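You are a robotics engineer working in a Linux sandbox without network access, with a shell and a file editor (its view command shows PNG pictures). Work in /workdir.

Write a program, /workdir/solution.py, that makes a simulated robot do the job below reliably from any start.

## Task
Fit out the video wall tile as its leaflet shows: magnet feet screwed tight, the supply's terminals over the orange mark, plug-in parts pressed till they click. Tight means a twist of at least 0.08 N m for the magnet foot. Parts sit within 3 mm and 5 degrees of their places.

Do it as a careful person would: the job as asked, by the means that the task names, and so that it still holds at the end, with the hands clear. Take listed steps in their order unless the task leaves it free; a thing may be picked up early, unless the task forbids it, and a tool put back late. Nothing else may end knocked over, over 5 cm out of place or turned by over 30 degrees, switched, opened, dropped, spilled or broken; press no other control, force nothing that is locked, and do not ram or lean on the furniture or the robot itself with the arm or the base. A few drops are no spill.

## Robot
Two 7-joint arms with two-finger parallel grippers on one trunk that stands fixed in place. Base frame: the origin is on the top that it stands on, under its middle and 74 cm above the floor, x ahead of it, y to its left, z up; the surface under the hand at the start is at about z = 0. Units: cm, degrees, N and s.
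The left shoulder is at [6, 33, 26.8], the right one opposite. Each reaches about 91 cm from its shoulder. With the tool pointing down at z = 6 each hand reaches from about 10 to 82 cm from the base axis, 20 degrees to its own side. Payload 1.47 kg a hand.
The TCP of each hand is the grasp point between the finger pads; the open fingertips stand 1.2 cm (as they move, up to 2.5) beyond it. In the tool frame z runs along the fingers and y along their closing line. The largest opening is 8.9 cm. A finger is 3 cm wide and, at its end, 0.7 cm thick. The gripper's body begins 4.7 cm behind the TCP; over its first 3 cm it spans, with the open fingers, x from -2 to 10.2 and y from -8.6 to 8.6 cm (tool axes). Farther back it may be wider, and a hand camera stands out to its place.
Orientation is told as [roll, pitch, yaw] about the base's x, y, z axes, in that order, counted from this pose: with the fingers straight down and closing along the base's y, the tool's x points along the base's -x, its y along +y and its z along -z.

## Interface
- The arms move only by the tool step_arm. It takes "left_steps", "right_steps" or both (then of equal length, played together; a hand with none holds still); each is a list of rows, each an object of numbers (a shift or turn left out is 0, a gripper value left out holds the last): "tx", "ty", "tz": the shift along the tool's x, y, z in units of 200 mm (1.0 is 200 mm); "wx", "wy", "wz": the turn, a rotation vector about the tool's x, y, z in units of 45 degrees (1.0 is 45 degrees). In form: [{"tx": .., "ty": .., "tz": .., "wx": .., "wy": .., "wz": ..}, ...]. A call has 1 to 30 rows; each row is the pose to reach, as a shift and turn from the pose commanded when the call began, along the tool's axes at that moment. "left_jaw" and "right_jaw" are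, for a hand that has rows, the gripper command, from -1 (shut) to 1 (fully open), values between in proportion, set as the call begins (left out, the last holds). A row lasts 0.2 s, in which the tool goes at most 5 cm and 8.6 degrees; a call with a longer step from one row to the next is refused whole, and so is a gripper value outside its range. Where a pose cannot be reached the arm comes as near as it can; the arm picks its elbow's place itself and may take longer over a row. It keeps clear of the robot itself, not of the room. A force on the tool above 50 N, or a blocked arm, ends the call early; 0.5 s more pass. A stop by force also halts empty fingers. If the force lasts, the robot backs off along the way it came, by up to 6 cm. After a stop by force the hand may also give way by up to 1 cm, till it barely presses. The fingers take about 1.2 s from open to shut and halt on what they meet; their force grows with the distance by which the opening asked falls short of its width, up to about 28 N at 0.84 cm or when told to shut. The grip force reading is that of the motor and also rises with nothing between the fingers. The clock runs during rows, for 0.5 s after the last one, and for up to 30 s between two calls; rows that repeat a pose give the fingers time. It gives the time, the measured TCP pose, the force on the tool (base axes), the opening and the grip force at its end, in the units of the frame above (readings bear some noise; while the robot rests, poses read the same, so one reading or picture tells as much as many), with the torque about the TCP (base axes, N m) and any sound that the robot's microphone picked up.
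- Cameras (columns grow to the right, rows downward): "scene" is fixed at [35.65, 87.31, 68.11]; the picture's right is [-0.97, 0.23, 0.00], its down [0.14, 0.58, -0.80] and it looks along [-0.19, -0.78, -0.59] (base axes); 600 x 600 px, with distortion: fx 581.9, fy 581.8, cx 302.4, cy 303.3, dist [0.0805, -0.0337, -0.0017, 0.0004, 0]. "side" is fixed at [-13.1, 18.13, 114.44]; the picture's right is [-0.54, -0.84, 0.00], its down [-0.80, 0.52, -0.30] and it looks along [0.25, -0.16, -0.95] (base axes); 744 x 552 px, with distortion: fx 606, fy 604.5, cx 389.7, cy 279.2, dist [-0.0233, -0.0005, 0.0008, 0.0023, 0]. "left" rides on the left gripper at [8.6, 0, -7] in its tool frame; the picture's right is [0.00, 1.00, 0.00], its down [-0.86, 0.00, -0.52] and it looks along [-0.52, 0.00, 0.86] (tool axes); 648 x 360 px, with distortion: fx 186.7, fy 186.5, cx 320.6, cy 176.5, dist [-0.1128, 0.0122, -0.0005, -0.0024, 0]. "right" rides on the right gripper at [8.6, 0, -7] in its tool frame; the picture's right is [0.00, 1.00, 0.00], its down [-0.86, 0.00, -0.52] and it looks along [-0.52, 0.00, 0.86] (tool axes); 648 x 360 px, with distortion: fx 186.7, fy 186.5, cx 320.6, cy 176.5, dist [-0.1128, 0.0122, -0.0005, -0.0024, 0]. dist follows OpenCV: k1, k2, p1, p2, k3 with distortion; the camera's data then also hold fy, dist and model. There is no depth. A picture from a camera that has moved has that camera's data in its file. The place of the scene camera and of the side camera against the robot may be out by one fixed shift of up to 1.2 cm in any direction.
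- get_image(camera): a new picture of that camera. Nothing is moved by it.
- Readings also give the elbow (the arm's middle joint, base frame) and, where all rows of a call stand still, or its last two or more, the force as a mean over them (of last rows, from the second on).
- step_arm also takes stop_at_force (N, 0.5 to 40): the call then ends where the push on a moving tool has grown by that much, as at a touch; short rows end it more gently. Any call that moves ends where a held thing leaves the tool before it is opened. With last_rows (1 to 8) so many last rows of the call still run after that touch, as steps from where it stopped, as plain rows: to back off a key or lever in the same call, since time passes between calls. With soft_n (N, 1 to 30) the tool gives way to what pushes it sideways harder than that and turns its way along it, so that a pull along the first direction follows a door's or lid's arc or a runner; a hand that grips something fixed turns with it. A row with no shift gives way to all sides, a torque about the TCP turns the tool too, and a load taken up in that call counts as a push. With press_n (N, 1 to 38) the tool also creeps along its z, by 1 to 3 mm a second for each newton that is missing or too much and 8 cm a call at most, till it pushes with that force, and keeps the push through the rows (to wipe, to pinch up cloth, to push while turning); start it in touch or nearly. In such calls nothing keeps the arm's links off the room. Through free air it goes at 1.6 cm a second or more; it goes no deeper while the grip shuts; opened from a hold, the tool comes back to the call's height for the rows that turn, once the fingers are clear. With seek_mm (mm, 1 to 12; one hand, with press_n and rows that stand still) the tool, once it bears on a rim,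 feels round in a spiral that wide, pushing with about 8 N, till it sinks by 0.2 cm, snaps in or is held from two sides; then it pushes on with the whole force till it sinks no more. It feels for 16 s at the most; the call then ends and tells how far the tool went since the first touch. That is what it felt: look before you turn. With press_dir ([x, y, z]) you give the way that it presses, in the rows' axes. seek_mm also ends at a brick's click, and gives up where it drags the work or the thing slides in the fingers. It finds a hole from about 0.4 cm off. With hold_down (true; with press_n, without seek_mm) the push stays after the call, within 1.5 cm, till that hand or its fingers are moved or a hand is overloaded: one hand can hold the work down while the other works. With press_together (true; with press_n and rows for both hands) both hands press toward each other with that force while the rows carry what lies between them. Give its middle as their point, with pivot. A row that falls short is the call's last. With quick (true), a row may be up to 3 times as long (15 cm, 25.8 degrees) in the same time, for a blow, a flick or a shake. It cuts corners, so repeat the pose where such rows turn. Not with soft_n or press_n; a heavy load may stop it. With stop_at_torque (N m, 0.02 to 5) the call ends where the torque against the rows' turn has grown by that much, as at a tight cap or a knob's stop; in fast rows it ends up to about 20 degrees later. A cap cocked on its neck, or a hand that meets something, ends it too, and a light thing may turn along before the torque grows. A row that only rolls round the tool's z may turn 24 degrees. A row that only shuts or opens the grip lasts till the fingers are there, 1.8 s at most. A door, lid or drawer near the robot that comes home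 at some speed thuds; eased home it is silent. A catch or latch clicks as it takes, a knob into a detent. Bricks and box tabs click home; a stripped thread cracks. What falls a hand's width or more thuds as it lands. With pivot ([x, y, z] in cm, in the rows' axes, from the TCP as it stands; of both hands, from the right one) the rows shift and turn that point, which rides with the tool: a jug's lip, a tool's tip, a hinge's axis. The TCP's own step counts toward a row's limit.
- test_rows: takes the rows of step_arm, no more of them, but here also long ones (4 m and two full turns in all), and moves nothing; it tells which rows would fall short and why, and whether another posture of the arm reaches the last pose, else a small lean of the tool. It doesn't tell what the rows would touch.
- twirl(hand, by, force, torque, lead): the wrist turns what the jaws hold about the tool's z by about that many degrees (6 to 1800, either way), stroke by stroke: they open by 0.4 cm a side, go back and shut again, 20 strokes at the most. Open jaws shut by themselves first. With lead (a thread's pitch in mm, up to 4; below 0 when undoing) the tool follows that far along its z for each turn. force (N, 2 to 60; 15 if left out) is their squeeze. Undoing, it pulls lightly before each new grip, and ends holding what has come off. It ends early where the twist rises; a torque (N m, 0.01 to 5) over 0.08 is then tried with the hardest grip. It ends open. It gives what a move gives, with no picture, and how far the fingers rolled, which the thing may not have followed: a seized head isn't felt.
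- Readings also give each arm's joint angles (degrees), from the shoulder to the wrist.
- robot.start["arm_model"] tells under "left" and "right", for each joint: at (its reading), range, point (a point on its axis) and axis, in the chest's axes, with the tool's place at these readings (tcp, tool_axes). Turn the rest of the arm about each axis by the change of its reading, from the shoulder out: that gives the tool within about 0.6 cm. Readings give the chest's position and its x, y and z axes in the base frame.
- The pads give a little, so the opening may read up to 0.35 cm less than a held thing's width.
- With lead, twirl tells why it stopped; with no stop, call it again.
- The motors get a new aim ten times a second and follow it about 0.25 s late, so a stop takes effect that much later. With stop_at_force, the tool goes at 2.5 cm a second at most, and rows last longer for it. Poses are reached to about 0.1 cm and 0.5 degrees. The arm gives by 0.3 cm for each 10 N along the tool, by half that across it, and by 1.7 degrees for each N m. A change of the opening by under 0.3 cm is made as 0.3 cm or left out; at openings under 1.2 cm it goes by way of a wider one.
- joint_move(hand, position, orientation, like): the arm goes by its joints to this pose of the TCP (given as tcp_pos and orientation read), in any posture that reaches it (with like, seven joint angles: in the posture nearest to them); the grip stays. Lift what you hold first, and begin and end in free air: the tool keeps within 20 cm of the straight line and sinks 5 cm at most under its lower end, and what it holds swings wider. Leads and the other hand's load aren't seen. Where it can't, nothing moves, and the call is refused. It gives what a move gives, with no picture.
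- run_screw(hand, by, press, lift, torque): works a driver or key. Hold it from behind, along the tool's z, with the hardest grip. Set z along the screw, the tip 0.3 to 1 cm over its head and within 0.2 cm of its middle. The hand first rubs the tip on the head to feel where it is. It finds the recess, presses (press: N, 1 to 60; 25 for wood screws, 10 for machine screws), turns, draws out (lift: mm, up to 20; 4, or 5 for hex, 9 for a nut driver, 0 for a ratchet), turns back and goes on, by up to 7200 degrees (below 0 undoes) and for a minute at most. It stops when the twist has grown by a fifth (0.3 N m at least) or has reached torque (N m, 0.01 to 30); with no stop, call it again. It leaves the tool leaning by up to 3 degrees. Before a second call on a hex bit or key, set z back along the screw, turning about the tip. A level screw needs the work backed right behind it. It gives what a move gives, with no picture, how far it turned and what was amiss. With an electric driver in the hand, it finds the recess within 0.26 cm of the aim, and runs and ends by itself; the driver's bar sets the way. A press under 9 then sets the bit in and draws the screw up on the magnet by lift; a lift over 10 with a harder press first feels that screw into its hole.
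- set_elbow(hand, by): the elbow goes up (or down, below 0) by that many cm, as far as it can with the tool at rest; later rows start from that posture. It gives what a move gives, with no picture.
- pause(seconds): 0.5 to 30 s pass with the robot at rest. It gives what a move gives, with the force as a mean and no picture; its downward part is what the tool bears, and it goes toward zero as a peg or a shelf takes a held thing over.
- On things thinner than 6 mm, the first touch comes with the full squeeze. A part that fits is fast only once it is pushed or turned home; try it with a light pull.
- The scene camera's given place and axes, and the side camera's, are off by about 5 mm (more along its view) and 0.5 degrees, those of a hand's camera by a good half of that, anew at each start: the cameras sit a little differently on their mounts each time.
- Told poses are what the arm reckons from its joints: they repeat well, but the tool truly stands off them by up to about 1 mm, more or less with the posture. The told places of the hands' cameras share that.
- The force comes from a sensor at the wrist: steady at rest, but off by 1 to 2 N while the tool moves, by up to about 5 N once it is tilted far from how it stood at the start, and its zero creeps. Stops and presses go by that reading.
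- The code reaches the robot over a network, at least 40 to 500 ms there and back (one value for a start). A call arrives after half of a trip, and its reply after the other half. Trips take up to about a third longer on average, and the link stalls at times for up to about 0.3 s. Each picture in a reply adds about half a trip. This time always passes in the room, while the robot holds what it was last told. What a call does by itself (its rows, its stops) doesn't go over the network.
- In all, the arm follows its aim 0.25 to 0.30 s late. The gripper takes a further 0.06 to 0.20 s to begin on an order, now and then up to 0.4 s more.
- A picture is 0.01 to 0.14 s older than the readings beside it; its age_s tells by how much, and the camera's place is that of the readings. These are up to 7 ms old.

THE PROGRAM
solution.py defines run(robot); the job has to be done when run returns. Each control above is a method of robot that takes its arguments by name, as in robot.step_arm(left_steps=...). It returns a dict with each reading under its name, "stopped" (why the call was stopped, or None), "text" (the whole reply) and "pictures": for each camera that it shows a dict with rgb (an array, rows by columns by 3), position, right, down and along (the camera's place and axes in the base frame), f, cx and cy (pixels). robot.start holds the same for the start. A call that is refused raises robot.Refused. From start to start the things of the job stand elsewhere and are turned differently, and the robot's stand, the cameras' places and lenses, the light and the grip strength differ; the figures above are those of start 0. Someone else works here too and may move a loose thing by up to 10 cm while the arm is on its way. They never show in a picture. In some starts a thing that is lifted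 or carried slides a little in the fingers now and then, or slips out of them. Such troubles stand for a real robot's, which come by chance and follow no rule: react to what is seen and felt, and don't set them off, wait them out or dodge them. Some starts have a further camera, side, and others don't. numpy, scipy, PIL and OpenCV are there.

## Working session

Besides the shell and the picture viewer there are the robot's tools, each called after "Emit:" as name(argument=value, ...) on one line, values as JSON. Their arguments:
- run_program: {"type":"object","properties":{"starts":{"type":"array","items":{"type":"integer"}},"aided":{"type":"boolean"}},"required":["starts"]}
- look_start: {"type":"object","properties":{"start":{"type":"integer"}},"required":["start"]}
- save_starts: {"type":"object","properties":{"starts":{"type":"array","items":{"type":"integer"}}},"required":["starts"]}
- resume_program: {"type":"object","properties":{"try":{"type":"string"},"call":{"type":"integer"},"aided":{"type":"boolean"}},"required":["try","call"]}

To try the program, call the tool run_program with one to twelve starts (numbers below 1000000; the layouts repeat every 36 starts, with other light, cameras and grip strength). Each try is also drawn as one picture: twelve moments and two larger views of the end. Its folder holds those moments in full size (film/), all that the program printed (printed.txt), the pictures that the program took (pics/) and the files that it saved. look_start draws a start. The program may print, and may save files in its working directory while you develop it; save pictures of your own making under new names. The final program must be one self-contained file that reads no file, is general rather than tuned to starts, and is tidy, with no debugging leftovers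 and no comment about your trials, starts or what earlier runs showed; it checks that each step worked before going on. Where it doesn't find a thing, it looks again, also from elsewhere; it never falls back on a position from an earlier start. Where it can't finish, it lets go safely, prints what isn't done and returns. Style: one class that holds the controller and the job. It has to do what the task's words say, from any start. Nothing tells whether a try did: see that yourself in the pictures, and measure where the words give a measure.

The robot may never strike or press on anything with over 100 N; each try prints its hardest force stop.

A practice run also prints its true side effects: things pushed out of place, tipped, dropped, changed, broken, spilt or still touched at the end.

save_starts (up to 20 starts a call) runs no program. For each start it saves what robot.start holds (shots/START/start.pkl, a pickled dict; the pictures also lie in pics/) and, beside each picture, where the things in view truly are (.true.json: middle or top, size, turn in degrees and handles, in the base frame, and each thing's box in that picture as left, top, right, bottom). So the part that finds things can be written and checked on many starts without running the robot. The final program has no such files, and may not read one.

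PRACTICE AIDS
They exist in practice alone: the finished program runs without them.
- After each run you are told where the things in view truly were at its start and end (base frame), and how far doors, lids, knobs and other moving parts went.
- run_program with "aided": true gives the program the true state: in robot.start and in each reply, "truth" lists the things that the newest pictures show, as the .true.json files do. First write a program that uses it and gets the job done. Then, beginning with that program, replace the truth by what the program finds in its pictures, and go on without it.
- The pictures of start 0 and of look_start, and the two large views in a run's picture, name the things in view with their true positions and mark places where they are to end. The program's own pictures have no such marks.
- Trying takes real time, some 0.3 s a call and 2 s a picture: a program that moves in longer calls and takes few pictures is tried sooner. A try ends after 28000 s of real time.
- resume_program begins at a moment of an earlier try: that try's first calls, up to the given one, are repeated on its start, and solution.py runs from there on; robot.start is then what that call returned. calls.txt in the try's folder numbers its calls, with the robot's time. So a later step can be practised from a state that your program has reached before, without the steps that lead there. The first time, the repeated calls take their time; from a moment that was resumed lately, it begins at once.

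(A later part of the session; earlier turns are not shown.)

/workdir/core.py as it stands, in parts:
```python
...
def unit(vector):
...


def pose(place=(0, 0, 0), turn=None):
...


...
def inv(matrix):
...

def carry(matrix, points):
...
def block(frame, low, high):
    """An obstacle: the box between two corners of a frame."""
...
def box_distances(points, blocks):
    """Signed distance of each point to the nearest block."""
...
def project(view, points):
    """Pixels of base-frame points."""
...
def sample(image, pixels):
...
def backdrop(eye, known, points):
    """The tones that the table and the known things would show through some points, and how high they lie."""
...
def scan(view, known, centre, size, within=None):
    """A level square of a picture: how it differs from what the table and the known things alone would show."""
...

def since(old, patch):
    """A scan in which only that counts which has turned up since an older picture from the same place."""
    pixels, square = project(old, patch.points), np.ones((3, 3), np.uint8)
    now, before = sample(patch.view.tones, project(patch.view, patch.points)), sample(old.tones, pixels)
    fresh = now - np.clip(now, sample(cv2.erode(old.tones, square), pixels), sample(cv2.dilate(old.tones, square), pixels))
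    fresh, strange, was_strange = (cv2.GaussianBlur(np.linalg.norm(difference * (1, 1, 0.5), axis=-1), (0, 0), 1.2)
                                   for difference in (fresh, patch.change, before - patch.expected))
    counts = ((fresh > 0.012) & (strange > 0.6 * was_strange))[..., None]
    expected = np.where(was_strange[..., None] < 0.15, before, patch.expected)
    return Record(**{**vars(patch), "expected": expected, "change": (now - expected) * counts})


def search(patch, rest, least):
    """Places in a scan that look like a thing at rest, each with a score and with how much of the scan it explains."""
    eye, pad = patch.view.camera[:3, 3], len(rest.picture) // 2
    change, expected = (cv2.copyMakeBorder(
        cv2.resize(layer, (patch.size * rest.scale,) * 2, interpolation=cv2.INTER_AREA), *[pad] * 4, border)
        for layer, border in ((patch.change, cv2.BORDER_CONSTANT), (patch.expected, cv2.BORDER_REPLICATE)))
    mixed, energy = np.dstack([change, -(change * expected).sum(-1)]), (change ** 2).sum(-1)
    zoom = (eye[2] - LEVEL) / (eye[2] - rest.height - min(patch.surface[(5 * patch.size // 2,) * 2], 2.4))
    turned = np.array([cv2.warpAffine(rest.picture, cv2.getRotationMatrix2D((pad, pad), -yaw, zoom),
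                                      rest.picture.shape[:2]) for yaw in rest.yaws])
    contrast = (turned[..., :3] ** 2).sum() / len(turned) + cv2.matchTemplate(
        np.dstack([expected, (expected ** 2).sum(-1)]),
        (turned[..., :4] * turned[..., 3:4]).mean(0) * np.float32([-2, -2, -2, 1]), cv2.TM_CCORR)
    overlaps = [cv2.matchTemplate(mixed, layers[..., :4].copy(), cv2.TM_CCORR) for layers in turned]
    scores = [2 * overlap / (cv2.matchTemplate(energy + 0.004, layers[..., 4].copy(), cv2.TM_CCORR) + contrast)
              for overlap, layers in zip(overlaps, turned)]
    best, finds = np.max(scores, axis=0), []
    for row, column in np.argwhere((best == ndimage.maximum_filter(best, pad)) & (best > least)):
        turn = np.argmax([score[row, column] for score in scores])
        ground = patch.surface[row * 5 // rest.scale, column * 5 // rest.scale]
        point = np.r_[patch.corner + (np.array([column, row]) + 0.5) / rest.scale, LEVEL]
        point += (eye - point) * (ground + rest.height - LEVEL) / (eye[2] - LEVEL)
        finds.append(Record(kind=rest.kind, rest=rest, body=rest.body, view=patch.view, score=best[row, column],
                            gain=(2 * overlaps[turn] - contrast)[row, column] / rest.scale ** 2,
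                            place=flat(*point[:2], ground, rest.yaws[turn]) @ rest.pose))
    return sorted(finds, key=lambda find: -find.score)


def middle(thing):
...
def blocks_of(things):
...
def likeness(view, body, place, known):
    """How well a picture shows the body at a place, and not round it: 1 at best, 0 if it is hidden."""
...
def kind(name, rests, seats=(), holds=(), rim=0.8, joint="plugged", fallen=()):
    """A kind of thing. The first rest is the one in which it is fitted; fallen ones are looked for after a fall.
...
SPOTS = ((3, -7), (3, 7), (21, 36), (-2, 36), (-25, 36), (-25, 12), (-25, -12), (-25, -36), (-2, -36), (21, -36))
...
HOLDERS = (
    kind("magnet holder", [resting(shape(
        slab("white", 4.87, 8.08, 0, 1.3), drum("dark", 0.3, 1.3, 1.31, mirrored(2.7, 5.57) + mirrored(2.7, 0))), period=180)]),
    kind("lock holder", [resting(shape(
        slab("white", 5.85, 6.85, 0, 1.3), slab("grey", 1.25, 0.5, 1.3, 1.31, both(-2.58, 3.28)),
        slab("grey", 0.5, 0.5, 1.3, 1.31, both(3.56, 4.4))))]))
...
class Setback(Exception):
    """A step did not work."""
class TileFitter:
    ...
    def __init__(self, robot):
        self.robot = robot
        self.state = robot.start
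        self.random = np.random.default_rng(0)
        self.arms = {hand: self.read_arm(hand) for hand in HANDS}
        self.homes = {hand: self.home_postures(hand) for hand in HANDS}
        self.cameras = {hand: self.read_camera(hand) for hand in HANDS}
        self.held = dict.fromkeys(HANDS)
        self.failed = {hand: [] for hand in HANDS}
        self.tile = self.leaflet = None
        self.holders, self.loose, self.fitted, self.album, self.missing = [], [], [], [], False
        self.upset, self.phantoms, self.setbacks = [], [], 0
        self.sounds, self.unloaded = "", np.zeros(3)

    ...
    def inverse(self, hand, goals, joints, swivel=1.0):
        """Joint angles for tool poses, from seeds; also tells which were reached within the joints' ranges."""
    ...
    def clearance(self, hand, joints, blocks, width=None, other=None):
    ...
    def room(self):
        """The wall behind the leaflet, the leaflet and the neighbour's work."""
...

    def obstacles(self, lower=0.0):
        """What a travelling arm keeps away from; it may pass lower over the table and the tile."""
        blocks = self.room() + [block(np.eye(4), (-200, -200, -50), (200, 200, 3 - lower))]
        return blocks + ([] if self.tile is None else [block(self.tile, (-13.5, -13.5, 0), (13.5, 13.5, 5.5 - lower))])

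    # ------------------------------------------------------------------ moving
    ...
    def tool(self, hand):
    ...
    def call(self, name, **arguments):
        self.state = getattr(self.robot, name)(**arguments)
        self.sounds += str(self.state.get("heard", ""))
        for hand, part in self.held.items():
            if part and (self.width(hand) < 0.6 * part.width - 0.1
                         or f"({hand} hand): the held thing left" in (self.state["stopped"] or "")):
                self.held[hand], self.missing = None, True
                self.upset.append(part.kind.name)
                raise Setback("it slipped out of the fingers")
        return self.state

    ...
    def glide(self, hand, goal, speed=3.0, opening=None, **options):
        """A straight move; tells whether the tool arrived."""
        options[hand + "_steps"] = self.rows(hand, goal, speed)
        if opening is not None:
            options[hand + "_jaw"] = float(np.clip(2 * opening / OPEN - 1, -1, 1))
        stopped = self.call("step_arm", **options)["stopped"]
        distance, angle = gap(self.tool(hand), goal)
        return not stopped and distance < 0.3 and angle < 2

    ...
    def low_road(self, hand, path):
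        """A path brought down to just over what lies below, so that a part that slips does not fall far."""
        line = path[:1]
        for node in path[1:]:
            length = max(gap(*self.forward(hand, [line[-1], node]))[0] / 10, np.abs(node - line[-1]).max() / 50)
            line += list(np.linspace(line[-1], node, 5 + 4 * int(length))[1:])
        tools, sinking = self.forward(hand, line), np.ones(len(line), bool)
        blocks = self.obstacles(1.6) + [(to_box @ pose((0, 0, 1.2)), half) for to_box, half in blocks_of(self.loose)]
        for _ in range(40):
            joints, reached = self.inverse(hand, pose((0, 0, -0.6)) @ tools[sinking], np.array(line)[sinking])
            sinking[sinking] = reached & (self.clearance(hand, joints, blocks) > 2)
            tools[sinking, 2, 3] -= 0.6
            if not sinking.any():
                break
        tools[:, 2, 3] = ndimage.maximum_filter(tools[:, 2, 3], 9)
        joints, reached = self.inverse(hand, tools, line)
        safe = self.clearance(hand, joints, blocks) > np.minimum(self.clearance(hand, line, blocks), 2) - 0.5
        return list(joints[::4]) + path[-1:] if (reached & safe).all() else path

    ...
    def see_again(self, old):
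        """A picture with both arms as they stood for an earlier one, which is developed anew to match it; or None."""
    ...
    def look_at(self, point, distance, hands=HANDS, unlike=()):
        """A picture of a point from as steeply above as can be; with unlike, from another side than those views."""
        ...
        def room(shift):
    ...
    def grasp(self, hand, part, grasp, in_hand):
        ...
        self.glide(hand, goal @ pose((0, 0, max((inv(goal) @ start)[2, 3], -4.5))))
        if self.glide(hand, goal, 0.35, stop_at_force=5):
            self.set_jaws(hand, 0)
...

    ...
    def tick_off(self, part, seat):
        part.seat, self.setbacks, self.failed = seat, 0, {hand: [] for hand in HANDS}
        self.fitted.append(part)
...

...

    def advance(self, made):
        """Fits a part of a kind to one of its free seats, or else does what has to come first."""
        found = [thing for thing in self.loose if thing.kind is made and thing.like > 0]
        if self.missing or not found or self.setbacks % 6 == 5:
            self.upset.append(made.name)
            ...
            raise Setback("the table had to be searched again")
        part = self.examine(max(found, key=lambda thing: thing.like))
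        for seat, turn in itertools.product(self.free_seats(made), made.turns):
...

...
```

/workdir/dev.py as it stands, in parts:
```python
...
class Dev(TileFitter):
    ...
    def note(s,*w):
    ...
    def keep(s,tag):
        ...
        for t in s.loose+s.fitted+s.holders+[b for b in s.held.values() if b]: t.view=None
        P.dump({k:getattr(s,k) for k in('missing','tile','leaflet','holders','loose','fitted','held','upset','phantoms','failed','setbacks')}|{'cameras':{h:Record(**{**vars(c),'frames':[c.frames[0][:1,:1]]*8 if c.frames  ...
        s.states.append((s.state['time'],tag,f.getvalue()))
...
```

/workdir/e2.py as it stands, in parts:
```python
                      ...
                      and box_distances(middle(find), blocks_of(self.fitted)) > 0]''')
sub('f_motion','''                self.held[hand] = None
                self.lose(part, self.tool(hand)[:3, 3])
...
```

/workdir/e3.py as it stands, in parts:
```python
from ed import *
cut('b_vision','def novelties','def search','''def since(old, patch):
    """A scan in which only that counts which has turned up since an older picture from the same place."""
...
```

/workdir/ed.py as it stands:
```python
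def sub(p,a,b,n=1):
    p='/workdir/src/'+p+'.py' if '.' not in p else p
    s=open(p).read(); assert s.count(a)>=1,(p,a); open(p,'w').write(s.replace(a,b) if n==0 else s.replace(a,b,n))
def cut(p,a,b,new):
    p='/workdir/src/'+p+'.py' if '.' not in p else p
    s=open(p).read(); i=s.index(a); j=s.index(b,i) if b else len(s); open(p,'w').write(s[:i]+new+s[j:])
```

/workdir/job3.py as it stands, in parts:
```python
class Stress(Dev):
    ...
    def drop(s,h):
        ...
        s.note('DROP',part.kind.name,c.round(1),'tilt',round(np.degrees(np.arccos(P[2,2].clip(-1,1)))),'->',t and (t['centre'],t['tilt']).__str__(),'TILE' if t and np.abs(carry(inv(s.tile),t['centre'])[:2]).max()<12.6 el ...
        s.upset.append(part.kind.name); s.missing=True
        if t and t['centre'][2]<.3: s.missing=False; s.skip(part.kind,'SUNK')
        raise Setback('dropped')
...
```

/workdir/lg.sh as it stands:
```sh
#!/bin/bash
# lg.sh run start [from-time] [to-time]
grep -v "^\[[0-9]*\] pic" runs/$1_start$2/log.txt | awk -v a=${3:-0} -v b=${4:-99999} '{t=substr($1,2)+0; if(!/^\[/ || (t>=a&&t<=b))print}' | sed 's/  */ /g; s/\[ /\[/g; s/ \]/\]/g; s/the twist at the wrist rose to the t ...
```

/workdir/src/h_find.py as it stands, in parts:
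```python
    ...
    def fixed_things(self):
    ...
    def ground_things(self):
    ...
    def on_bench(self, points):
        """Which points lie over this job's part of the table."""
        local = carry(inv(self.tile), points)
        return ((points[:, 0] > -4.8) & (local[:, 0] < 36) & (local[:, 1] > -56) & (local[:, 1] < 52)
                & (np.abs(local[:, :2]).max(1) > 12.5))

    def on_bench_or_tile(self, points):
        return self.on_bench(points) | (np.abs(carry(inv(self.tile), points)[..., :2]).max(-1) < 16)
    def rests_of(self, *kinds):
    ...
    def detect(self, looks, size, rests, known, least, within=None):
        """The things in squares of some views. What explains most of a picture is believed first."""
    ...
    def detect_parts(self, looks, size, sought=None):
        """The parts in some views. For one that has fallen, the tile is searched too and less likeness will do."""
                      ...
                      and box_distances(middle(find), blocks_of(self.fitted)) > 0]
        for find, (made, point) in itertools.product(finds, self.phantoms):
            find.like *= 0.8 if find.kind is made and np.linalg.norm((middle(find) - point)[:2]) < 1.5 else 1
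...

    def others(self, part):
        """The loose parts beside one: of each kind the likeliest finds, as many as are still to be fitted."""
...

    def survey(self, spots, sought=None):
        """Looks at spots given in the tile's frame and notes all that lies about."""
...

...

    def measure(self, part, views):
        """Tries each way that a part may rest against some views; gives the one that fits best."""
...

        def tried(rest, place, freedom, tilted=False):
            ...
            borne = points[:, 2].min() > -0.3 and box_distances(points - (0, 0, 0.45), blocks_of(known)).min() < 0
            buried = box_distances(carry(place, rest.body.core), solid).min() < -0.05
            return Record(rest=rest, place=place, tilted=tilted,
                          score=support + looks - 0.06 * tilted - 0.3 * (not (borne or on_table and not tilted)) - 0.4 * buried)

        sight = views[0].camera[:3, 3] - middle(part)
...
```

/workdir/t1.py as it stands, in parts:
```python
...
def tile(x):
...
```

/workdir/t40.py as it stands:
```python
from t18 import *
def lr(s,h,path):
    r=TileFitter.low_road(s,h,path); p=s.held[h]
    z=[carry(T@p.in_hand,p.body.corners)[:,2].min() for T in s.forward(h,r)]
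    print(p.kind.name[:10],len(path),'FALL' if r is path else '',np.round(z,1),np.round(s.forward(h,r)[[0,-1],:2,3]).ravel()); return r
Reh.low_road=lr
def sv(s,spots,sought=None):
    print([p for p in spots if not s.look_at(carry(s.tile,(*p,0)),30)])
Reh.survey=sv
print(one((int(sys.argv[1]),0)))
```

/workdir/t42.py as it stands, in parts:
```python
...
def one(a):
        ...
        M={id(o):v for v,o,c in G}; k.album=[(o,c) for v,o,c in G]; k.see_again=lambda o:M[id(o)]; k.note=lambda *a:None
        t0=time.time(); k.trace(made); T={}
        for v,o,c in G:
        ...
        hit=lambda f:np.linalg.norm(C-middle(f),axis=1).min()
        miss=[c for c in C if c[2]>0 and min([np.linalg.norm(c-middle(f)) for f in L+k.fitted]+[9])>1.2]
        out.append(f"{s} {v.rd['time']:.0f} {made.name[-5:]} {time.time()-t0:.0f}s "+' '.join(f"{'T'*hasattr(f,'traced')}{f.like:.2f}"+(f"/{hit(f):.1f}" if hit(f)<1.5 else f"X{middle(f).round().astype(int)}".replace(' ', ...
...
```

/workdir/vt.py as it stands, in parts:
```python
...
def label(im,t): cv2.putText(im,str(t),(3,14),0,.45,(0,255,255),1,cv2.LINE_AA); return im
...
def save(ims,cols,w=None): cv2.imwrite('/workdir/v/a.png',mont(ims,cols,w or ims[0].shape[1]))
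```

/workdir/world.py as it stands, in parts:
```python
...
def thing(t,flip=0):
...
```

View /workdir/v/a.png

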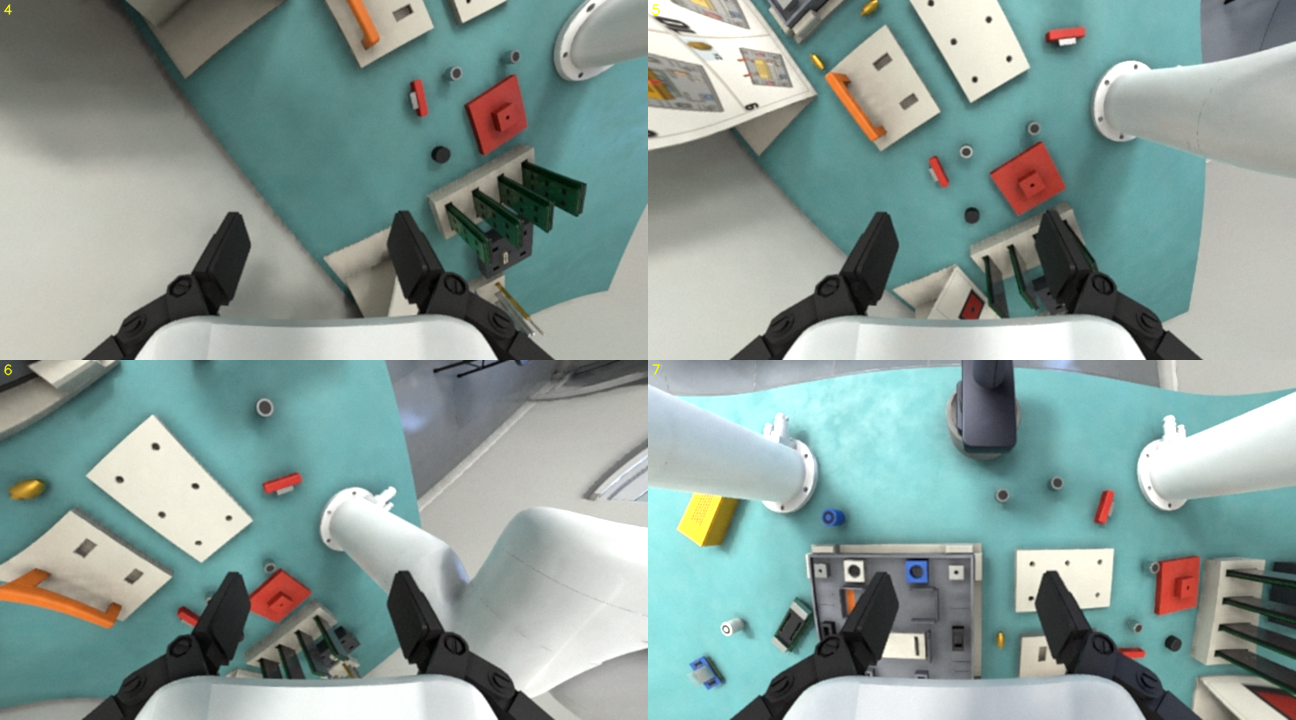

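```bash
cd /workdir; export OMP_NUM_THREADS=1 OPENBLAS_NUM_THREADS=1; cat > e4.py <<'EOF'
from ed import *
cut('b_vision','def since','def search','''def since(old, patch, added):
    """A scan in which only that counts which has turned up since an older picture from the same place.

    Over things known to have been added, it stays as it is.
    """
    pixels, square = project(old, patch.points), np.ones((3, 3), np.uint8)
    now, before = sample(patch.view.tones, project(patch.view, patch.points)), sample(old.tones, pixels)
    fresh = now - np.clip(now, sample(cv2.erode(old.tones, square), pixels), sample(cv2.dilate(old.tones, square), pixels))
    strange, was_strange = (cv2.GaussianBlur(np.linalg.norm(difference * (1, 1, 0.5), axis=-1), (0, 0), 1.2)
                            for difference in (patch.change, before - patch.expected))
    covered = backdrop(patch.view.camera[:3, 3], added, patch.points.reshape(-1, 3))[1].reshape(strange.shape) > 0
    inside, outside = (ndimage.binary_erosion(area, square, 3)[..., None] for area in (covered, ~covered))
    return Record(**{**vars(patch), "expected": np.where(inside, patch.expected, before),
                     "change": patch.change * inside + fresh * outside * (strange > 0.6 * was_strange)[..., None]})


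''')
cut('h_find','    def survey','    def measure','''    def discount(self, finds):
        """Lowers the belief in finds where a closer look has shown nothing before."""
        for find, (made, point) in itertools.product(finds, self.phantoms):
            find.like *= 0.8 if find.kind is made and np.linalg.norm((middle(find) - point)[:2]) < 1.5 else 1
        return sorted(finds, key=lambda find: -find.like)

    def survey(self, spots, sought=None):
        """Looks at spots given in the tile's frame and notes all that lies about."""
        points = [carry(self.tile, (*spot, 0)) for spot in spots]
        looks = [(view, point) for point in points for view in [self.look_at(point, 30)] if view]
        holders = self.holders + self.detect(looks, 44, self.rests_of(*HOLDERS), self.fixed_things(), 0.5)
        self.holders = list({holder.kind.name: holder for holder in sorted(holders, key=lambda find: find.like)}.values())
        self.loose, self.album = self.detect_parts(looks, 44, sought), self.album or looks

    def trace(self, made, near):
        """Takes pictures of the first survey again: what has turned up since may be a part that has got lost."""
        added, finds = self.fitted + [thing for thing in self.loose if thing.kind is not made and thing.like > 1], []
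        for old, point in sorted(self.album, key=lambda look: np.linalg.norm(look[1] - near)):
            view = self.see_again(old)
            if view:
                patch = since(old, scan(view, self.ground_things() + added, point, 44, self.on_bench_or_tile), added)
                fresh = [find for rest in self.rests_of(made) for find in search(patch, rest, 0.2)]
                for find in fresh:
                    find.like, find.traced = find.score * (1 + unit(view.camera[:3, 3] - middle(find))[2]), True
                finds += self.discount(fresh)
            if max((find.like for find in finds), default=0) > 1.4:
                break
        traced = []
        for find in sorted(finds, key=lambda find: -find.like):
            if len(traced) < 2 and box_distances(middle(find), blocks_of(traced)) > 1.5:
                traced.append(find)
        self.note("traced", *[(*middle(find).round(1), find.like) for find in traced])
        self.loose = traced + [thing for thing in self.loose
                               if thing.kind is not made or box_distances(middle(thing), blocks_of(traced)) > 1]

    def examine(self, thing):
        """Finds a part anew in near views, and how it rests. One that was traced is sure to be near its spot."""
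        first = self.look_at(middle(thing), 19) or self.look_at(middle(thing), 27) or self.look_at(middle(thing), 38)
        if first is None:
            thing.like -= 0.3
            raise Setback("no camera gets a view of it")
        traced, finds = getattr(thing, "traced", False), self.detect_parts([(first, middle(thing))], 30, thing.kind)
        finds = [find for find in finds if np.linalg.norm((middle(find) - middle(thing))[:2]) < 13]
        thing.like = likeness(first, thing.body, thing.place, self.ground_things()) - 0.15
        part = min([thing] + [find for find in finds if find.kind is thing.kind],
                   key=lambda find: np.linalg.norm((middle(find) - middle(thing))[:2]) - (4 if traced else 30) * find.like)
        finds = [part] + [find for find in finds if box_distances(middle(find), blocks_of([part])) > 0.3]
        self.loose = [find for find in finds if find is not part] + [
            old for old in self.loose if old is not thing and box_distances(middle(old), blocks_of(finds)) > 0.7]
        views = [first]
        for _ in range(2):
            view = self.look_at(middle(part), 17, [first.hand], views) or self.look_at(middle(part), 20, unlike=views)
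            views += [view] if view else []
            fit = self.measure(part, views)
            if fit.score > 1.35 and not fit.tilted or fit.score < 0.7:
                break
        if fit.score < 1.05 - 0.2 * traced - 0.01 * self.setbacks:
            self.phantoms.append((part.kind, middle(part)))
            raise Setback("it is not where it was thought to be")
        part.rest, part.body, part.place, part.tilted = fit.rest, fit.rest.body, fit.place, fit.tilted
        part.like, part.traced = 0.8 - 0.02 * self.setbacks, traced
        self.loose = [part] + [thing for thing in self.loose
                               if box_distances(carry(thing.place, thing.body.core), blocks_of([part])).min() > 0]
        return part

''')
cut('h_find','        for find, (made, point) in itertools.product(finds, self.phantoms):','    def others','''        return self.discount(finds)

''')
sub('h_find','''            buried = box_distances(carry(place, rest.body.core), solid).min() < -0.05
''','''            buried, twice = (box_distances(carry(place, rest.body.core), blocks).min() < -0.05
                             for blocks in (solid, blocks_of(self.fitted)))
''')
sub('h_find','''                          score=support + looks - 0.06 * tilted - 0.3 * (not (borne or on_table and not tilted)) - 0.4 * buried)''',
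'''                          score=support + looks - 0.06 * tilted - 0.3 * (not (borne or on_table and not tilted))
                          - 0.4 * buried - twice)''')
sub('h_find','''        local = carry(inv(self.tile), points)
        return ((points[:, 0] > -4.8) & (local[:, 0] < 36) & (local[:, 1] > -56) & (local[:, 1] < 52)
                & (np.abs(local[:, :2]).max(1) > 12.5))
''','''        local = carry(inv(self.tile), points)
        posts = np.min([np.linalg.norm((points - arm.points[0])[:, :2], axis=1) for arm in self.arms.values()], axis=0)
        return ((points[:, 0] > -4.8) & (local[:, 0] < 36) & (local[:, 1] > -56) & (local[:, 1] < 52)
                & (np.abs(local[:, :2]).max(1) > 12.5) & (posts > 6.5))
''')
sub('e_class','''        self.holders, self.loose, self.fitted, self.album, self.missing = [], [], [], [], False
        self.upset, self.phantoms, self.setbacks = [], [], 0
''','''        self.holders, self.loose, self.fitted, self.album = [], [], [], []
        self.upset, self.phantoms, self.slipped_at, self.setbacks, self.searches = [], [], None, 0, 0
''')
sub('f_motion','''self.held[hand], self.missing = None, True''','''self.held[hand], self.slipped_at = None, self.tool(hand)[:3, 3]''')
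cut('l_job','        if self.missing or not found','        part = self.examine(max','''        if self.slipped_at is not None or not found or self.setbacks % 6 == 5:
            return self.look_for(made)
''')
sub('l_job','''    def advance(self''','''    def look_for(self, made):
        """Searches the table for a part: by what has changed, and every other time afresh from new places."""
        near, self.slipped_at = self.slipped_at, None
        self.searches = self.searches + 1 if near is None else 1
        self.upset.append(made.name)
        if self.searches % 2:
            self.trace(made, self.tile[:3, 3] if near is None else near)
        else:
            self.survey(SPOTS + self.random.uniform(-7, 7, (len(SPOTS), 2)), made)
        raise Setback("it had to be searched for")

    def advance(self''')
sub('l_job','''part.seat, self.setbacks, self.failed = seat, 0, {''','''part.seat, self.setbacks, self.searches, self.failed = seat, 0, 0, {''')
sub('job3.py','s.missing=True','s.slipped_at=s.tool(h)[:3,3]'); sub('job3.py','s.missing=False','s.slipped_at=None')
sub('dev.py',"'missing',","'slipped_at','searches',")
sub('t42.py',"k.trace(made)","k.loose=[]; k.trace(made,np.array(G[0][2]))")
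sub('t42.py',"miss=[c for c in C if c[2]>0 and","miss=[c for c in C if 0 and")
EOF
python3 e4.py; sed -i 's/if max((find.like for find in finds), default=0) > 1.4:/if max((find.like for find in finds), default=0) > 9.4:/; s/if len(traced) < 2 and/if len(traced) < 4 and/' src/h_find.py; time timeout 570 python3 t42.py 042 40 48 51 80 | sed 's/ foot//; s/,,/,/g; s/\[,/[/g; s/T//g' | cut -c1-150 | paste - -;  sed -i 's/default=0) > 9.4:/default=0) > 1.4:/; s/if len(traced) < 4 and/if len(traced) < 2 and/' src/h_find.py
```

```text
40 213  4s 1.68/0.6 1.28X[4,-16,,1]	40 370  4s 1.70/0.7 1.61/0.2 1.28X[4,-16,,1] 0.91X[15,8,1]
40 480  4s 1.68/0.6 1.65/0.2 1.23X[5,-16,,1] 0.89X[15,8,1]	40 943  4s 1.75/0.7 1.57/0.2 1.43X[18,7,1] 1.27X[11,-9,1]
40 1382  4s 1.80X[17,11,1] 1.68/0.6 1.64/0.2 1.27X[11,-9,1]	40 1750  4s 1.74/0.9 1.64/0.4 1.61/0.4 1.27X[11,-9,1]
48 204  4s 1.80/0.6 0.49X[27,-8,5]	48 435  8s 1.61/0.8
48 851  4s 1.58/0.0	48 1107  8s 1.42/0.3
48 1322  4s 1.73/0.6 0.50X[46,-7,6]	48 1446  4s 1.53/0.3 0.51X[46,-7,6]
48 1692  5s 0.51X[46,-7,6] 0.49X[28,11,6] 0.44X[29,13,4]	51 254  4s 1.43/0.8 0.53X[25,-3,4]
51 570  8s 1.56/0.2 1.54/0.6 0.70X[42,3,1] 0.55X[25,-3,4]	51 1098  4s 1.66/0.3 1.23X[36,9,1] 0.71X[42,3,1]
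51 1276  4s 1.72/0.3 1.24X[36,9,1] 0.95X[33,5,1] 0.73X[42,4,1]	51 1742  4s 1.24/1.5 0.95X[33,5,1] 0.73X[41,-22,,6] 0.69X[42,4,1]
80 213  4s 1.56/1.4	80 362  4s 1.57/0.6
80 641  4s 0.50X[28,-6,6] 0.41X[25,-4,6]	80 792  4s 1.17X[46,-6,5] 0.57X[25,-4,6] 0.51X[28,-6,6] 0.51/1.0
80 930  4s 1.17X[46,-6,5] 0.58X[28,-6,6] 0.42X[45,-3,3]	80 1248  4s 0.98X[47,-6,5] 0.95/0.6 0.69X[28,-6,6] 0.58X[25,-4,6]
80 1411  4s 1.15X[46,-6,5] 0.87/0.1 0.56X[28,-6,6] 0.50X[25,-4,6]	80 1688  4s 1.14/0.1 1.12X[46,-6,5] 0.59X[28,-6,6] 0.51/1.1
80 1988  4s 1.20/0.4 1.17X[46,-6,5] 0.61X[28,-6,6] 0.60X[25,-4,6]	
real	1m29.515s
user	2m18.935s
sys	0m7.942s
```

```bash
cd /workdir; cat > dl.sh <<'EOF'
#!/bin/bash
# one line per drop: dl.sh run start [t0 t1]
./lg.sh $1 $2 $3 $4 | grep "DROP\|traced\|measured\|GAVE\|SUNK\| fitted$\|\] [a-z ]*: \|shove\|LOST\|Error" | grep -v "dropped\|searched" | sed 's/np.float64//g; s/ [a-z]* [a-z]* fitted$/ OK/; s/^\[[0-9]*\] [a-z ]*: //; s/it is not where it was thought to be/NT/; s/the fingers did not get hold of it/nohold/; s/the fingers have no room to take it or to push it/NOPUSH/; s/the fingers had no room to take it/noroom/; s/no camera gets a view of it/noview/; s/it is no longer where it was/gone/; s/it slipped out of the fingers/SLIP/; s/the arm cannot come down there/nodown/; s/there is no free way for the arm/noway/; s/measured \([0-9]\) \(\[[^]]*\]\) \[\([0-9.]*\)[^]]*\]/m\1\2\3/; s/TILTED /T/; s/ \(0\|90\|180\|42\)\.0$//; s/\(\.[0-9]\)[0-9]\([] ]\)/\1\2/g; s/  */ /g; s/DROP [a-z]* /DROP /; s/\] m/]m/; s/^\[[0-9]*\] \(traced\|OK\|GAVE\|SUNK\)/\1/' | cut -c1-110 | tr '\n' '|' | sed 's/|\(\[[0-9]*\] \(DROP\| *LOST\)\)/\n\1/g' | awk -v n=${MIN:-0} 'gsub(/\|/,"|")>=n' | cut -c1-${CAP:-700}; echo
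EOF
chmod +x dl.sh; MIN=6 ./dl.sh 042 51; MIN=6 ./dl.sh 042 80
```

```text
[360] DROP [46.5 1. 7.4] tilt 0 -> ([45.5, 2.8, 1.0], 90) |traced [9.3 10.6 1.2 1.] [33.5 26.9 1.2 1.] [22.3 -3.3 3.6 0.9] [44.7 3.1 1.2 0.5]|traced [9.3 10.6 1.2 1.] [22.2 -3.3 3.6 0.9] [33.4 26.9 1.2 0.9] [44.8 3.1 1.2 0.5]|[623]m3[9.1 10.9 0.9]0.04|NT|[641]m3[21.6 -3.4 4.1]1.2 T29.4|[652]m3[21.5 -3.4 4.2]1.2 T31.87|[794] foot fitted|[809]m3[33.6 26.7 0.9]0.03|NT|[826]m0[21.9 28.6 1.1]1.39
[878] DROP [23.5 21.7 5.4] tilt 0 -> ([20.3, 29.0, -1.5], 1) |SUNK foot|[893]m1[45.5 2.8 0.9]1.6|[951]m1[33.7 7.0 0.9]0.99|[960]m1[33.7 7.0 0.9]0.85|NT|[976]m0[10.6 2.5 1.1]1.78
[1186] DROP [32.9 -1.1 12.2] tilt 109 -> ([35.6, 9.8, 2.0], 90) |traced [24.2 28.2 1.2 1.] [36.7 9.8 1.2 1.] [9.3 10.5 1.2 1.] [33.4 26.8 1.2 0.9]|[1328]m1[24.0 28.0 0.9]1.4|[1386]m1[12.3 7.9 0.9]1.68|[1524] foot fitted|[1541]m1[36.0 9.7 1.6]0.6 T66.98|NT|[1556]m3[9.2 10.3 0.9]0.03|NT|[1573]m3[33.3 27.0 0.9]0.02|NT|[1590]m1[43.9 18.8 0.9]1.18|[1599]m1[43.2 18.9 0.9]1.12|nohold|[1643]m1[43.7 15.1 2.5]0.8 T88.42|[1650]m1[43.7 15.7 1.2]0.71|NT|traced [36.8 9.8 1.2 1.] [9.3 10.5 1.2 1.] [33.4 26.8 1.2 0.9] [20.8 -23.9 6.1 0.7]|[1790]m3[36.3 10.4 0.9]0.77|[1798]m3[36.2 10.2 0.9]0.76|NT|[1824]m3[9.2 10.5 0.9]0.04|NT|[1842]m3[33.2 26.7 0.9]0.03|NT|[1861]m3[21.4 -24.0 4.1]1.4 T3.15|[1872]m0[21.4 -24

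[717] DROP [46.6 -3.9 7.4] tilt 0 -> ([46.6, -3.9, 4.3], 0) TILE|traced [25.4 -3.9 5.9 0.8] [17. -11.9 1.2 0.7] [37.6 2.4 1.2 0.7] [47. -3.5 4.6 0.6]|[834]m0[26.3 -3.9 4.3]1.42|[834] shove left [-8. 0. 0.] -10.69|noroom|traced [17. -11.9 1.2 0.7] [37.5 2.3 1.2 0.7] [47.3 -3.3 3.5 0.6] [27.6 -4.1 5.1 0.2]|[972]m3[17.3 -12.1 0.9]0.05|NT|[987]m0[57.7 8.4 1.1]1.67|[1104] foot fitted|[1117]m3[37.1 2.0 3.7]0.04|NT|[1133]m0[27.4 1.8 1.1]1.61
[1178] DROP [46.7 -4. 7.3] tilt 0 -> ([46.6, -3.9, 4.3], 0) TILE|traced [39.1 -6. 3.5 1.] [28. 1.7 1.2 1.] [17. -11.9 1.2 0.7] [37.6 2.4 1.2 0.7]|[1293]m1[39.4 -5.6 3.6]0.99|[1300]m1[39.2 -5.5 3.4]0.9 T83.54|nohold|[1342]m3[28.1 0.8 0.9]0.19|NT|traced [39.2 -6.3 3.5 1.] [28.1 1.7 1.2 1.] [25.3 -3.9 6. 0.7] [17.1 -11.9 1.2 0.7]|[1457]m1[39.4 -5.9 3.5]1.07|[1465]m1[39.4 -5.9 3.5]0.97|nohold|[1508]m3[28.0 0.8 0.9]0.21|NT|[1524]m0[26.3 -3.8 4.1]1.23|[1533]m0[26.3 -3.8 4.1]1.16|[1533] shove left [-8. 0. 0.] -10.61|noroom|[1571]m3[17.2 -12.0 0.9]0.05|NT|[1587]m1[39.1 -5.4 3.0]1.16|[1594]m1[39.2 -5.4 3.1]1.21
[1622] LOST in joint_move [array([23.04, -62.43, 38.8]), array([33.71, -6.79, 10.8])] stopped (left hand): the|SLIP|traced [36.1 -6.6 3.6 1.] [28. 1.7 1.2 1.] [27.2 -23.1 5.8 0.9] [25.2 -3.9 6.1 0.8]|GAVEUP foot|[1730]m1[36.1 -6.5 3.4]1.38|nohold|[1771]m3[28.2 1.1 0.9]0.16|NT|[1793]m3[26.4 -24. 4.0]1.2 T1.63|[1803]m3[26.7 -23.1 3.7]0.41|NT|[1821]m0[26.4 -3.8 4.1]1.29|[1830]m0[26.4 -3.8 4.1]1.19|[1830] shove left [-8. 0. 0.] -10.95|noroom|[1869]m1[26.2 -4.2 5.6]0.9 T82.12|[1876]m0[26.3 -3.8 4.1]1.36|[1876] shove right [-8. 0. 0.] -10.37|noroom|traced [36. -6.7 3.6 1.] [28.1 1.8 1.2 1.] [27.2 -23.2 5.9 0.9] [17. -12. 1.2 0.7]|[2032]m1[35.5 -7.3 3.7]1.16|[2040]m1[35.3 -6.8 3.4]1.26|[2040] shove
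```

```bash
cd /workdir; grep -h "DROP" runs/04[12]_start*/log.txt | sed 's/.*foot \[//; s/[][(),]/ /g' | awk '{t=$5; s=($9<0.3)?"SUNK":""; if(t<25 && $11!="TILE") printf "h%.1f t%d d%.0f r%s %s| ", $3, t, sqrt(($1-$7)^2+($2-$8)^2), $10, s; else if (s!="") printf "\n TILTED SUNK h%.1f t%d\n",$3,t}'; echo; grep -h "DROP" runs/04[12]_start*/log.txt | sed 's/.*foot \[//; s/[][(),]/ /g' | awk '{t=$5; if(t>=25 && $11!="TILE") printf "h%.1f t%d d%.0f r%s| ", $3, t, sqrt(($1-$7)^2+($2-$8)^2), $10}'
```

```text
h9.8 t0 d8 r90 | h6.8 t5 d2 r180 | h8.5 t3 d6 r180 | h8.5 t12 d4 r180 | h8.0 t9 d2 r90 | h8.9 t0 d3 r41 | h12.8 t0 d0 r1 SUNK| 
 TILTED SUNK h12.2 t41
h9.1 t1 d2 r90 | h7.4 t0 d9 r90 | 
 TILTED SUNK h10.5 t40
h7.8 t1 d14 r90 | h7.5 t9 d1 r90 | h8.0 t0 d4 r1 SUNK| h7.7 t0 d0 r0 | h7.4 t0 d2 r90 | h5.4 t0 d8 r1 SUNK| h7.8 t1 d1 r180 | h7.9 t0 d2 r41 | h7.5 t0 d0 r0 | 
h9.7 t117 d4 r90| h7.2 t90 d0 r90| h30.3 t57 d7 r180| h15.0 t90 d20 r180| h7.5 t90 d6 r90| h12.4 t66 d5 r90| h10.1 t143 d16 r90| h9.5 t49 d1 r180| h9.9 t151 d12 r90| h11.1 t153 d1 r180| h8.4 t156 d1 r180| h11.5 t90 d2 r180| h7.0 t90 d3 r90| h10.6 t28 d5 r180| h9.7 t40 d1 r90| h15.0 t90 d4 r180| h11.9 t120 d3 r41| h12.2 t41 d8 r0| h6.9 t90 d5 r180| h7.8 t90 d0 r180| h14.1 t40 d9 r180| h9.8 t153 d1 r180| h18.2 t61 d43 r0| h12.9 t40 d3 r90| h10.5 t40 d6 r1| h21.9 t140 d5 r90| h9.6 t60 d12 r180| h13.8 t40 d6 r90| h7.8 t87 d3 r180| h8.1 t35 d7 r90| h5.3 t115 d2 r180| h7.3 t145 d10 r90| h8.7 t83 d4 r90| h12.2 t109 d11 r90| h7.6 t42 d2 r180| 
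```

```bash
cd /workdir; export OMP_NUM_THREADS=1 OPENBLAS_NUM_THREADS=1; python3 - <<'EOF'
from ed import *
sub('f_motion','''    def obstacles(self, lower=0.0):
        """What a travelling arm keeps away from; it may pass lower over the table and the tile."""
        blocks = self.room() + [block(np.eye(4), (-200, -200, -50), (200, 200, 3 - lower))]
        return blocks + ([] if self.tile is None else [block(self.tile, (-13.5, -13.5, 0), (13.5, 13.5, 5.5 - lower))])
''','''    def obstacles(self, table=3.0, tile=5.5):
        """What a travelling arm keeps away from, with the table and the tile taken to be so high."""
        blocks = self.room() + [block(np.eye(4), (-200, -200, -50), (200, 200, table))]
        return blocks + ([] if self.tile is None else [block(self.tile, (-13.5, -13.5, 0), (13.5, 13.5, tile))])
''')
sub('f_motion','[0] / 10, np.abs(node - line[-1]).max() / 50)','[0] / 6, np.abs(node - line[-1]).max() / 45)')
sub('f_motion','''        blocks = self.obstacles(1.6) + [(to_box @ pose((0, 0, 1.2)), half) for to_box, half in blocks_of(self.loose)]
        for _ in range(40):
            joints, reached = self.inverse(hand, pose((0, 0, -0.6)) @ tools[sinking], np.array(line)[sinking])
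            sinking[sinking] = reached & (self.clearance(hand, joints, blocks) > 2)
            tools[sinking, 2, 3] -= 0.6
            if not sinking.any():
                break
''','''        outlines = [carry(thing.place, thing.body.corners) for thing in self.holders + self.fitted + self.loose]
        blocks = self.obstacles(0, 2.3) + [block(pose((0, 0, -1.1)), points.min(0), points.max(0)) for points in outlines]
        while sinking.any():
            joints, reached = self.inverse(hand, pose((0, 0, -0.5)) @ tools[sinking], np.array(line)[sinking])
            sinking[sinking] = reached & (self.clearance(hand, joints, blocks) > 2)
            tools[sinking, 2, 3] -= 0.5
''')
EOF
python3 t40.py 2 | cut -c1-120 | sed 's/\] \[.*//' | paste - - | head -12; for s in 40 48 51 80; do grep -B3 "did not get hold" runs/042_start$s/log.txt | grep "\] take\|> step\|width" | sed 's/mean None//; s/step_arm//; s/stop_at_force=//; s/M \[.*w / w/' | cut -c1-110 | tr '\n' '|' | sed 's/|\(\[[0-9]*\] take\)/\n\1/g'; echo; done
```

```text
[]	magnet foo 2  [2.7 2.7 2.7 4.6 4.7 7.7
magnet foo 4  [11.2 11.2  8.6  2.9  3.   4.7  5.2  5.1  5.1  5.   5.   5.   4.9  4.9  8.7	magnet foo 2  [3.  3.  4.6 5.  5.  8.7
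magnet foo 2  [4.  5.8 5.8 5.7 5.  5.  4.9 8.7	hub board 3  [3.3 3.2 3.4 3.4 4.9 4.7 4.4 4.8 8.1 8.5 8.6 7.3 7.3 5.8 8.5
receiving  2  [2.8 6.  6.3 6.3 6.1 5.8 9.2	hub cover 2  [3.6 5.  5.6 6.4 6.4 6.4 8.4
power supp 2  [2.8 4.  4.2 4.2 5.  7.  7.1 7.1 7.1 6.9 8.4	power inle 3  [2.8 2.8 2.8 2.7 2.7 2.7 4.  4.1 6.3 6.8 6.9 6.9 6.9 6.9 6.9 6.9 6.8 8.6
power outl 2  [2.5 2.5 2.7 4.9 6.4 6.9 6.9 6.9 8.6	side lock 2  [3.1 3.1 3.4 8.6
side lock 3  [3.8 3.3 5.1 5.1 5.3 8.6	side lock 2  [3.5 3.1 3.1 3.6 4.2 8.7
side lock 2  [3.4 5.3 6.3 7.2 7.1 7.1 7.1 8.6	locating p 2  [4.5 4.4 4.  4.4 4.5 8.8
locating p 3  [3.3 3.2 3.1 3.  5.5 6.1 6.1 6.1 5.  8.6	locating p 2  [4.  4.  4.1 4.1 3.5 6. 
locating p 2  [4.5 4.9 4.2 4.5 8.8	locating p 3  [3.1 2.9 3.1 4.6 6.5 6.4 6.3 8.6
carrying h 3  [4.5 4.4 4.3 6.9 6.9 6.9 4.4 4.  6. 	carrying h 2  [ 7.2  8.5  8.3  7.7  7.   4.9 11.6
carrying h 3  [5.5 6.8 6.3 6.8 7.8 8.6	2/0 44s picks 17/15 hops 321 z [ 2.5  4.   5.1  6.9  9.4 11.6] 
[1097] take left give 1.96 3.46 [0.13 1.5 ] 0.57 0.0
[1453] take left give 1.96 3.46 [0.2  0.93] 0.64 0.69
[1590] take left give 1.96 3.46 [0.09 0.63] 0.78 0.0|
[551] take left give 1.96 3.46 [0.22 1.4 ] 0.52 0.34|[558] width 0.31|
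[1621] take right move 2.3 3.8 [0.42 1.48] 0.68 0.5|
[1321] take left move 2.3 2.66 [0.09 1.72] 0.76 3.09|[1328] width 1.64
[1486] take left move 2.3 2.66 [0.   1.78] 0.75 2.99|[1492] width 1.6
[1748] take left move 2.3 3.2 [0.07 1.36] 0.61 3.44|[1755] width 1.6|
```

```bash
cd /workdir; ./lg.sh 042 40 1070 1104 | cut -c1-200; ./lg.sh 042 48 515 562 | cut -c1-200;  ./lg.sh 042 51 1590 1625 | cut -c1-200
```

```text
[1078] measured 1 [6.3 -14.04 0.98] [1.31 1.22 1.17] 90.0
[1087] measured 1 [6.31 -13.98 0.98] [1.24 1.15 1.11] 90.0
[1097] take left give 1.96 3.46 [0.13 1.5] 0.57 0.0
[1103] foot: the fingers did not get hold of it
[1103] -- foot
[515] -- foot
[528] measured 1 [16.46 -3.96 0.98] [1.41 1.25 1.17] 90.0
[551] take left give 1.96 3.46 [0.22 1.4] 0.52 0.34
[558] width 0.31
[561] foot: the fingers did not get hold of it
[561] -- foot
[1590] measured 1 [43.97 18.88 0.98] [1.18 1.18 1.17] 90.0
[1599] measured 1 [43.29 18.91 0.98] [1.12 1.12 1.11] 90.0
[1621] take right move 2.3 3.8 [0.42 1.48] 0.68 0.5
```

```bash
cd /workdir; export OMP_NUM_THREADS=1 OPENBLAS_NUM_THREADS=1; cat > t45.py <<'EOF'
from vt import *
ims=[]
for s,L in eval(sys.argv[2]):
    k,V=views(sys.argv[1],s)
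    for t0,t1,pt in L:
        for v in V:
            if t0<=v.rd['time']<=t1 and v.tag in('examine','take'):
                c=project(v,np.array([pt]))[0]; d=np.linalg.norm(v.camera[:3,3]-pt); half=3.2*187/d; n=190; kk=n/(2*half)
                im=cv2.warpAffine(v.rgb[:,:,::-1],np.array([[kk,0,n/2-kk*c[0]],[0,kk,n/2-kk*c[1]]]),(n,n),flags=cv2.INTER_CUBIC)
                ims.append(label(im,f"{s} {v.rd['time']:.0f} {v.tag[:2]}"))
    del V
save(ims,8)
EOF
python3 t45.py 042 "[(40,[(500,521,(17.2,5.6,1)),(530,548,(6.8,-16.6,1)),(1070,1100,(6.3,-14,1))]),(48,[(515,552,(16.4,-4,1)),(730,750,(15.9,-4.3,1))]),(51,[(1580,1622,(43.5,18.9,1)),(1780,1800,(35.6,9.8,2))]),(80,[(1280,1322,(39.2,-4.9,3.4)),(1720,1750,(36.1,-6.5,3.4))])]"
```

```text
(no output)
```

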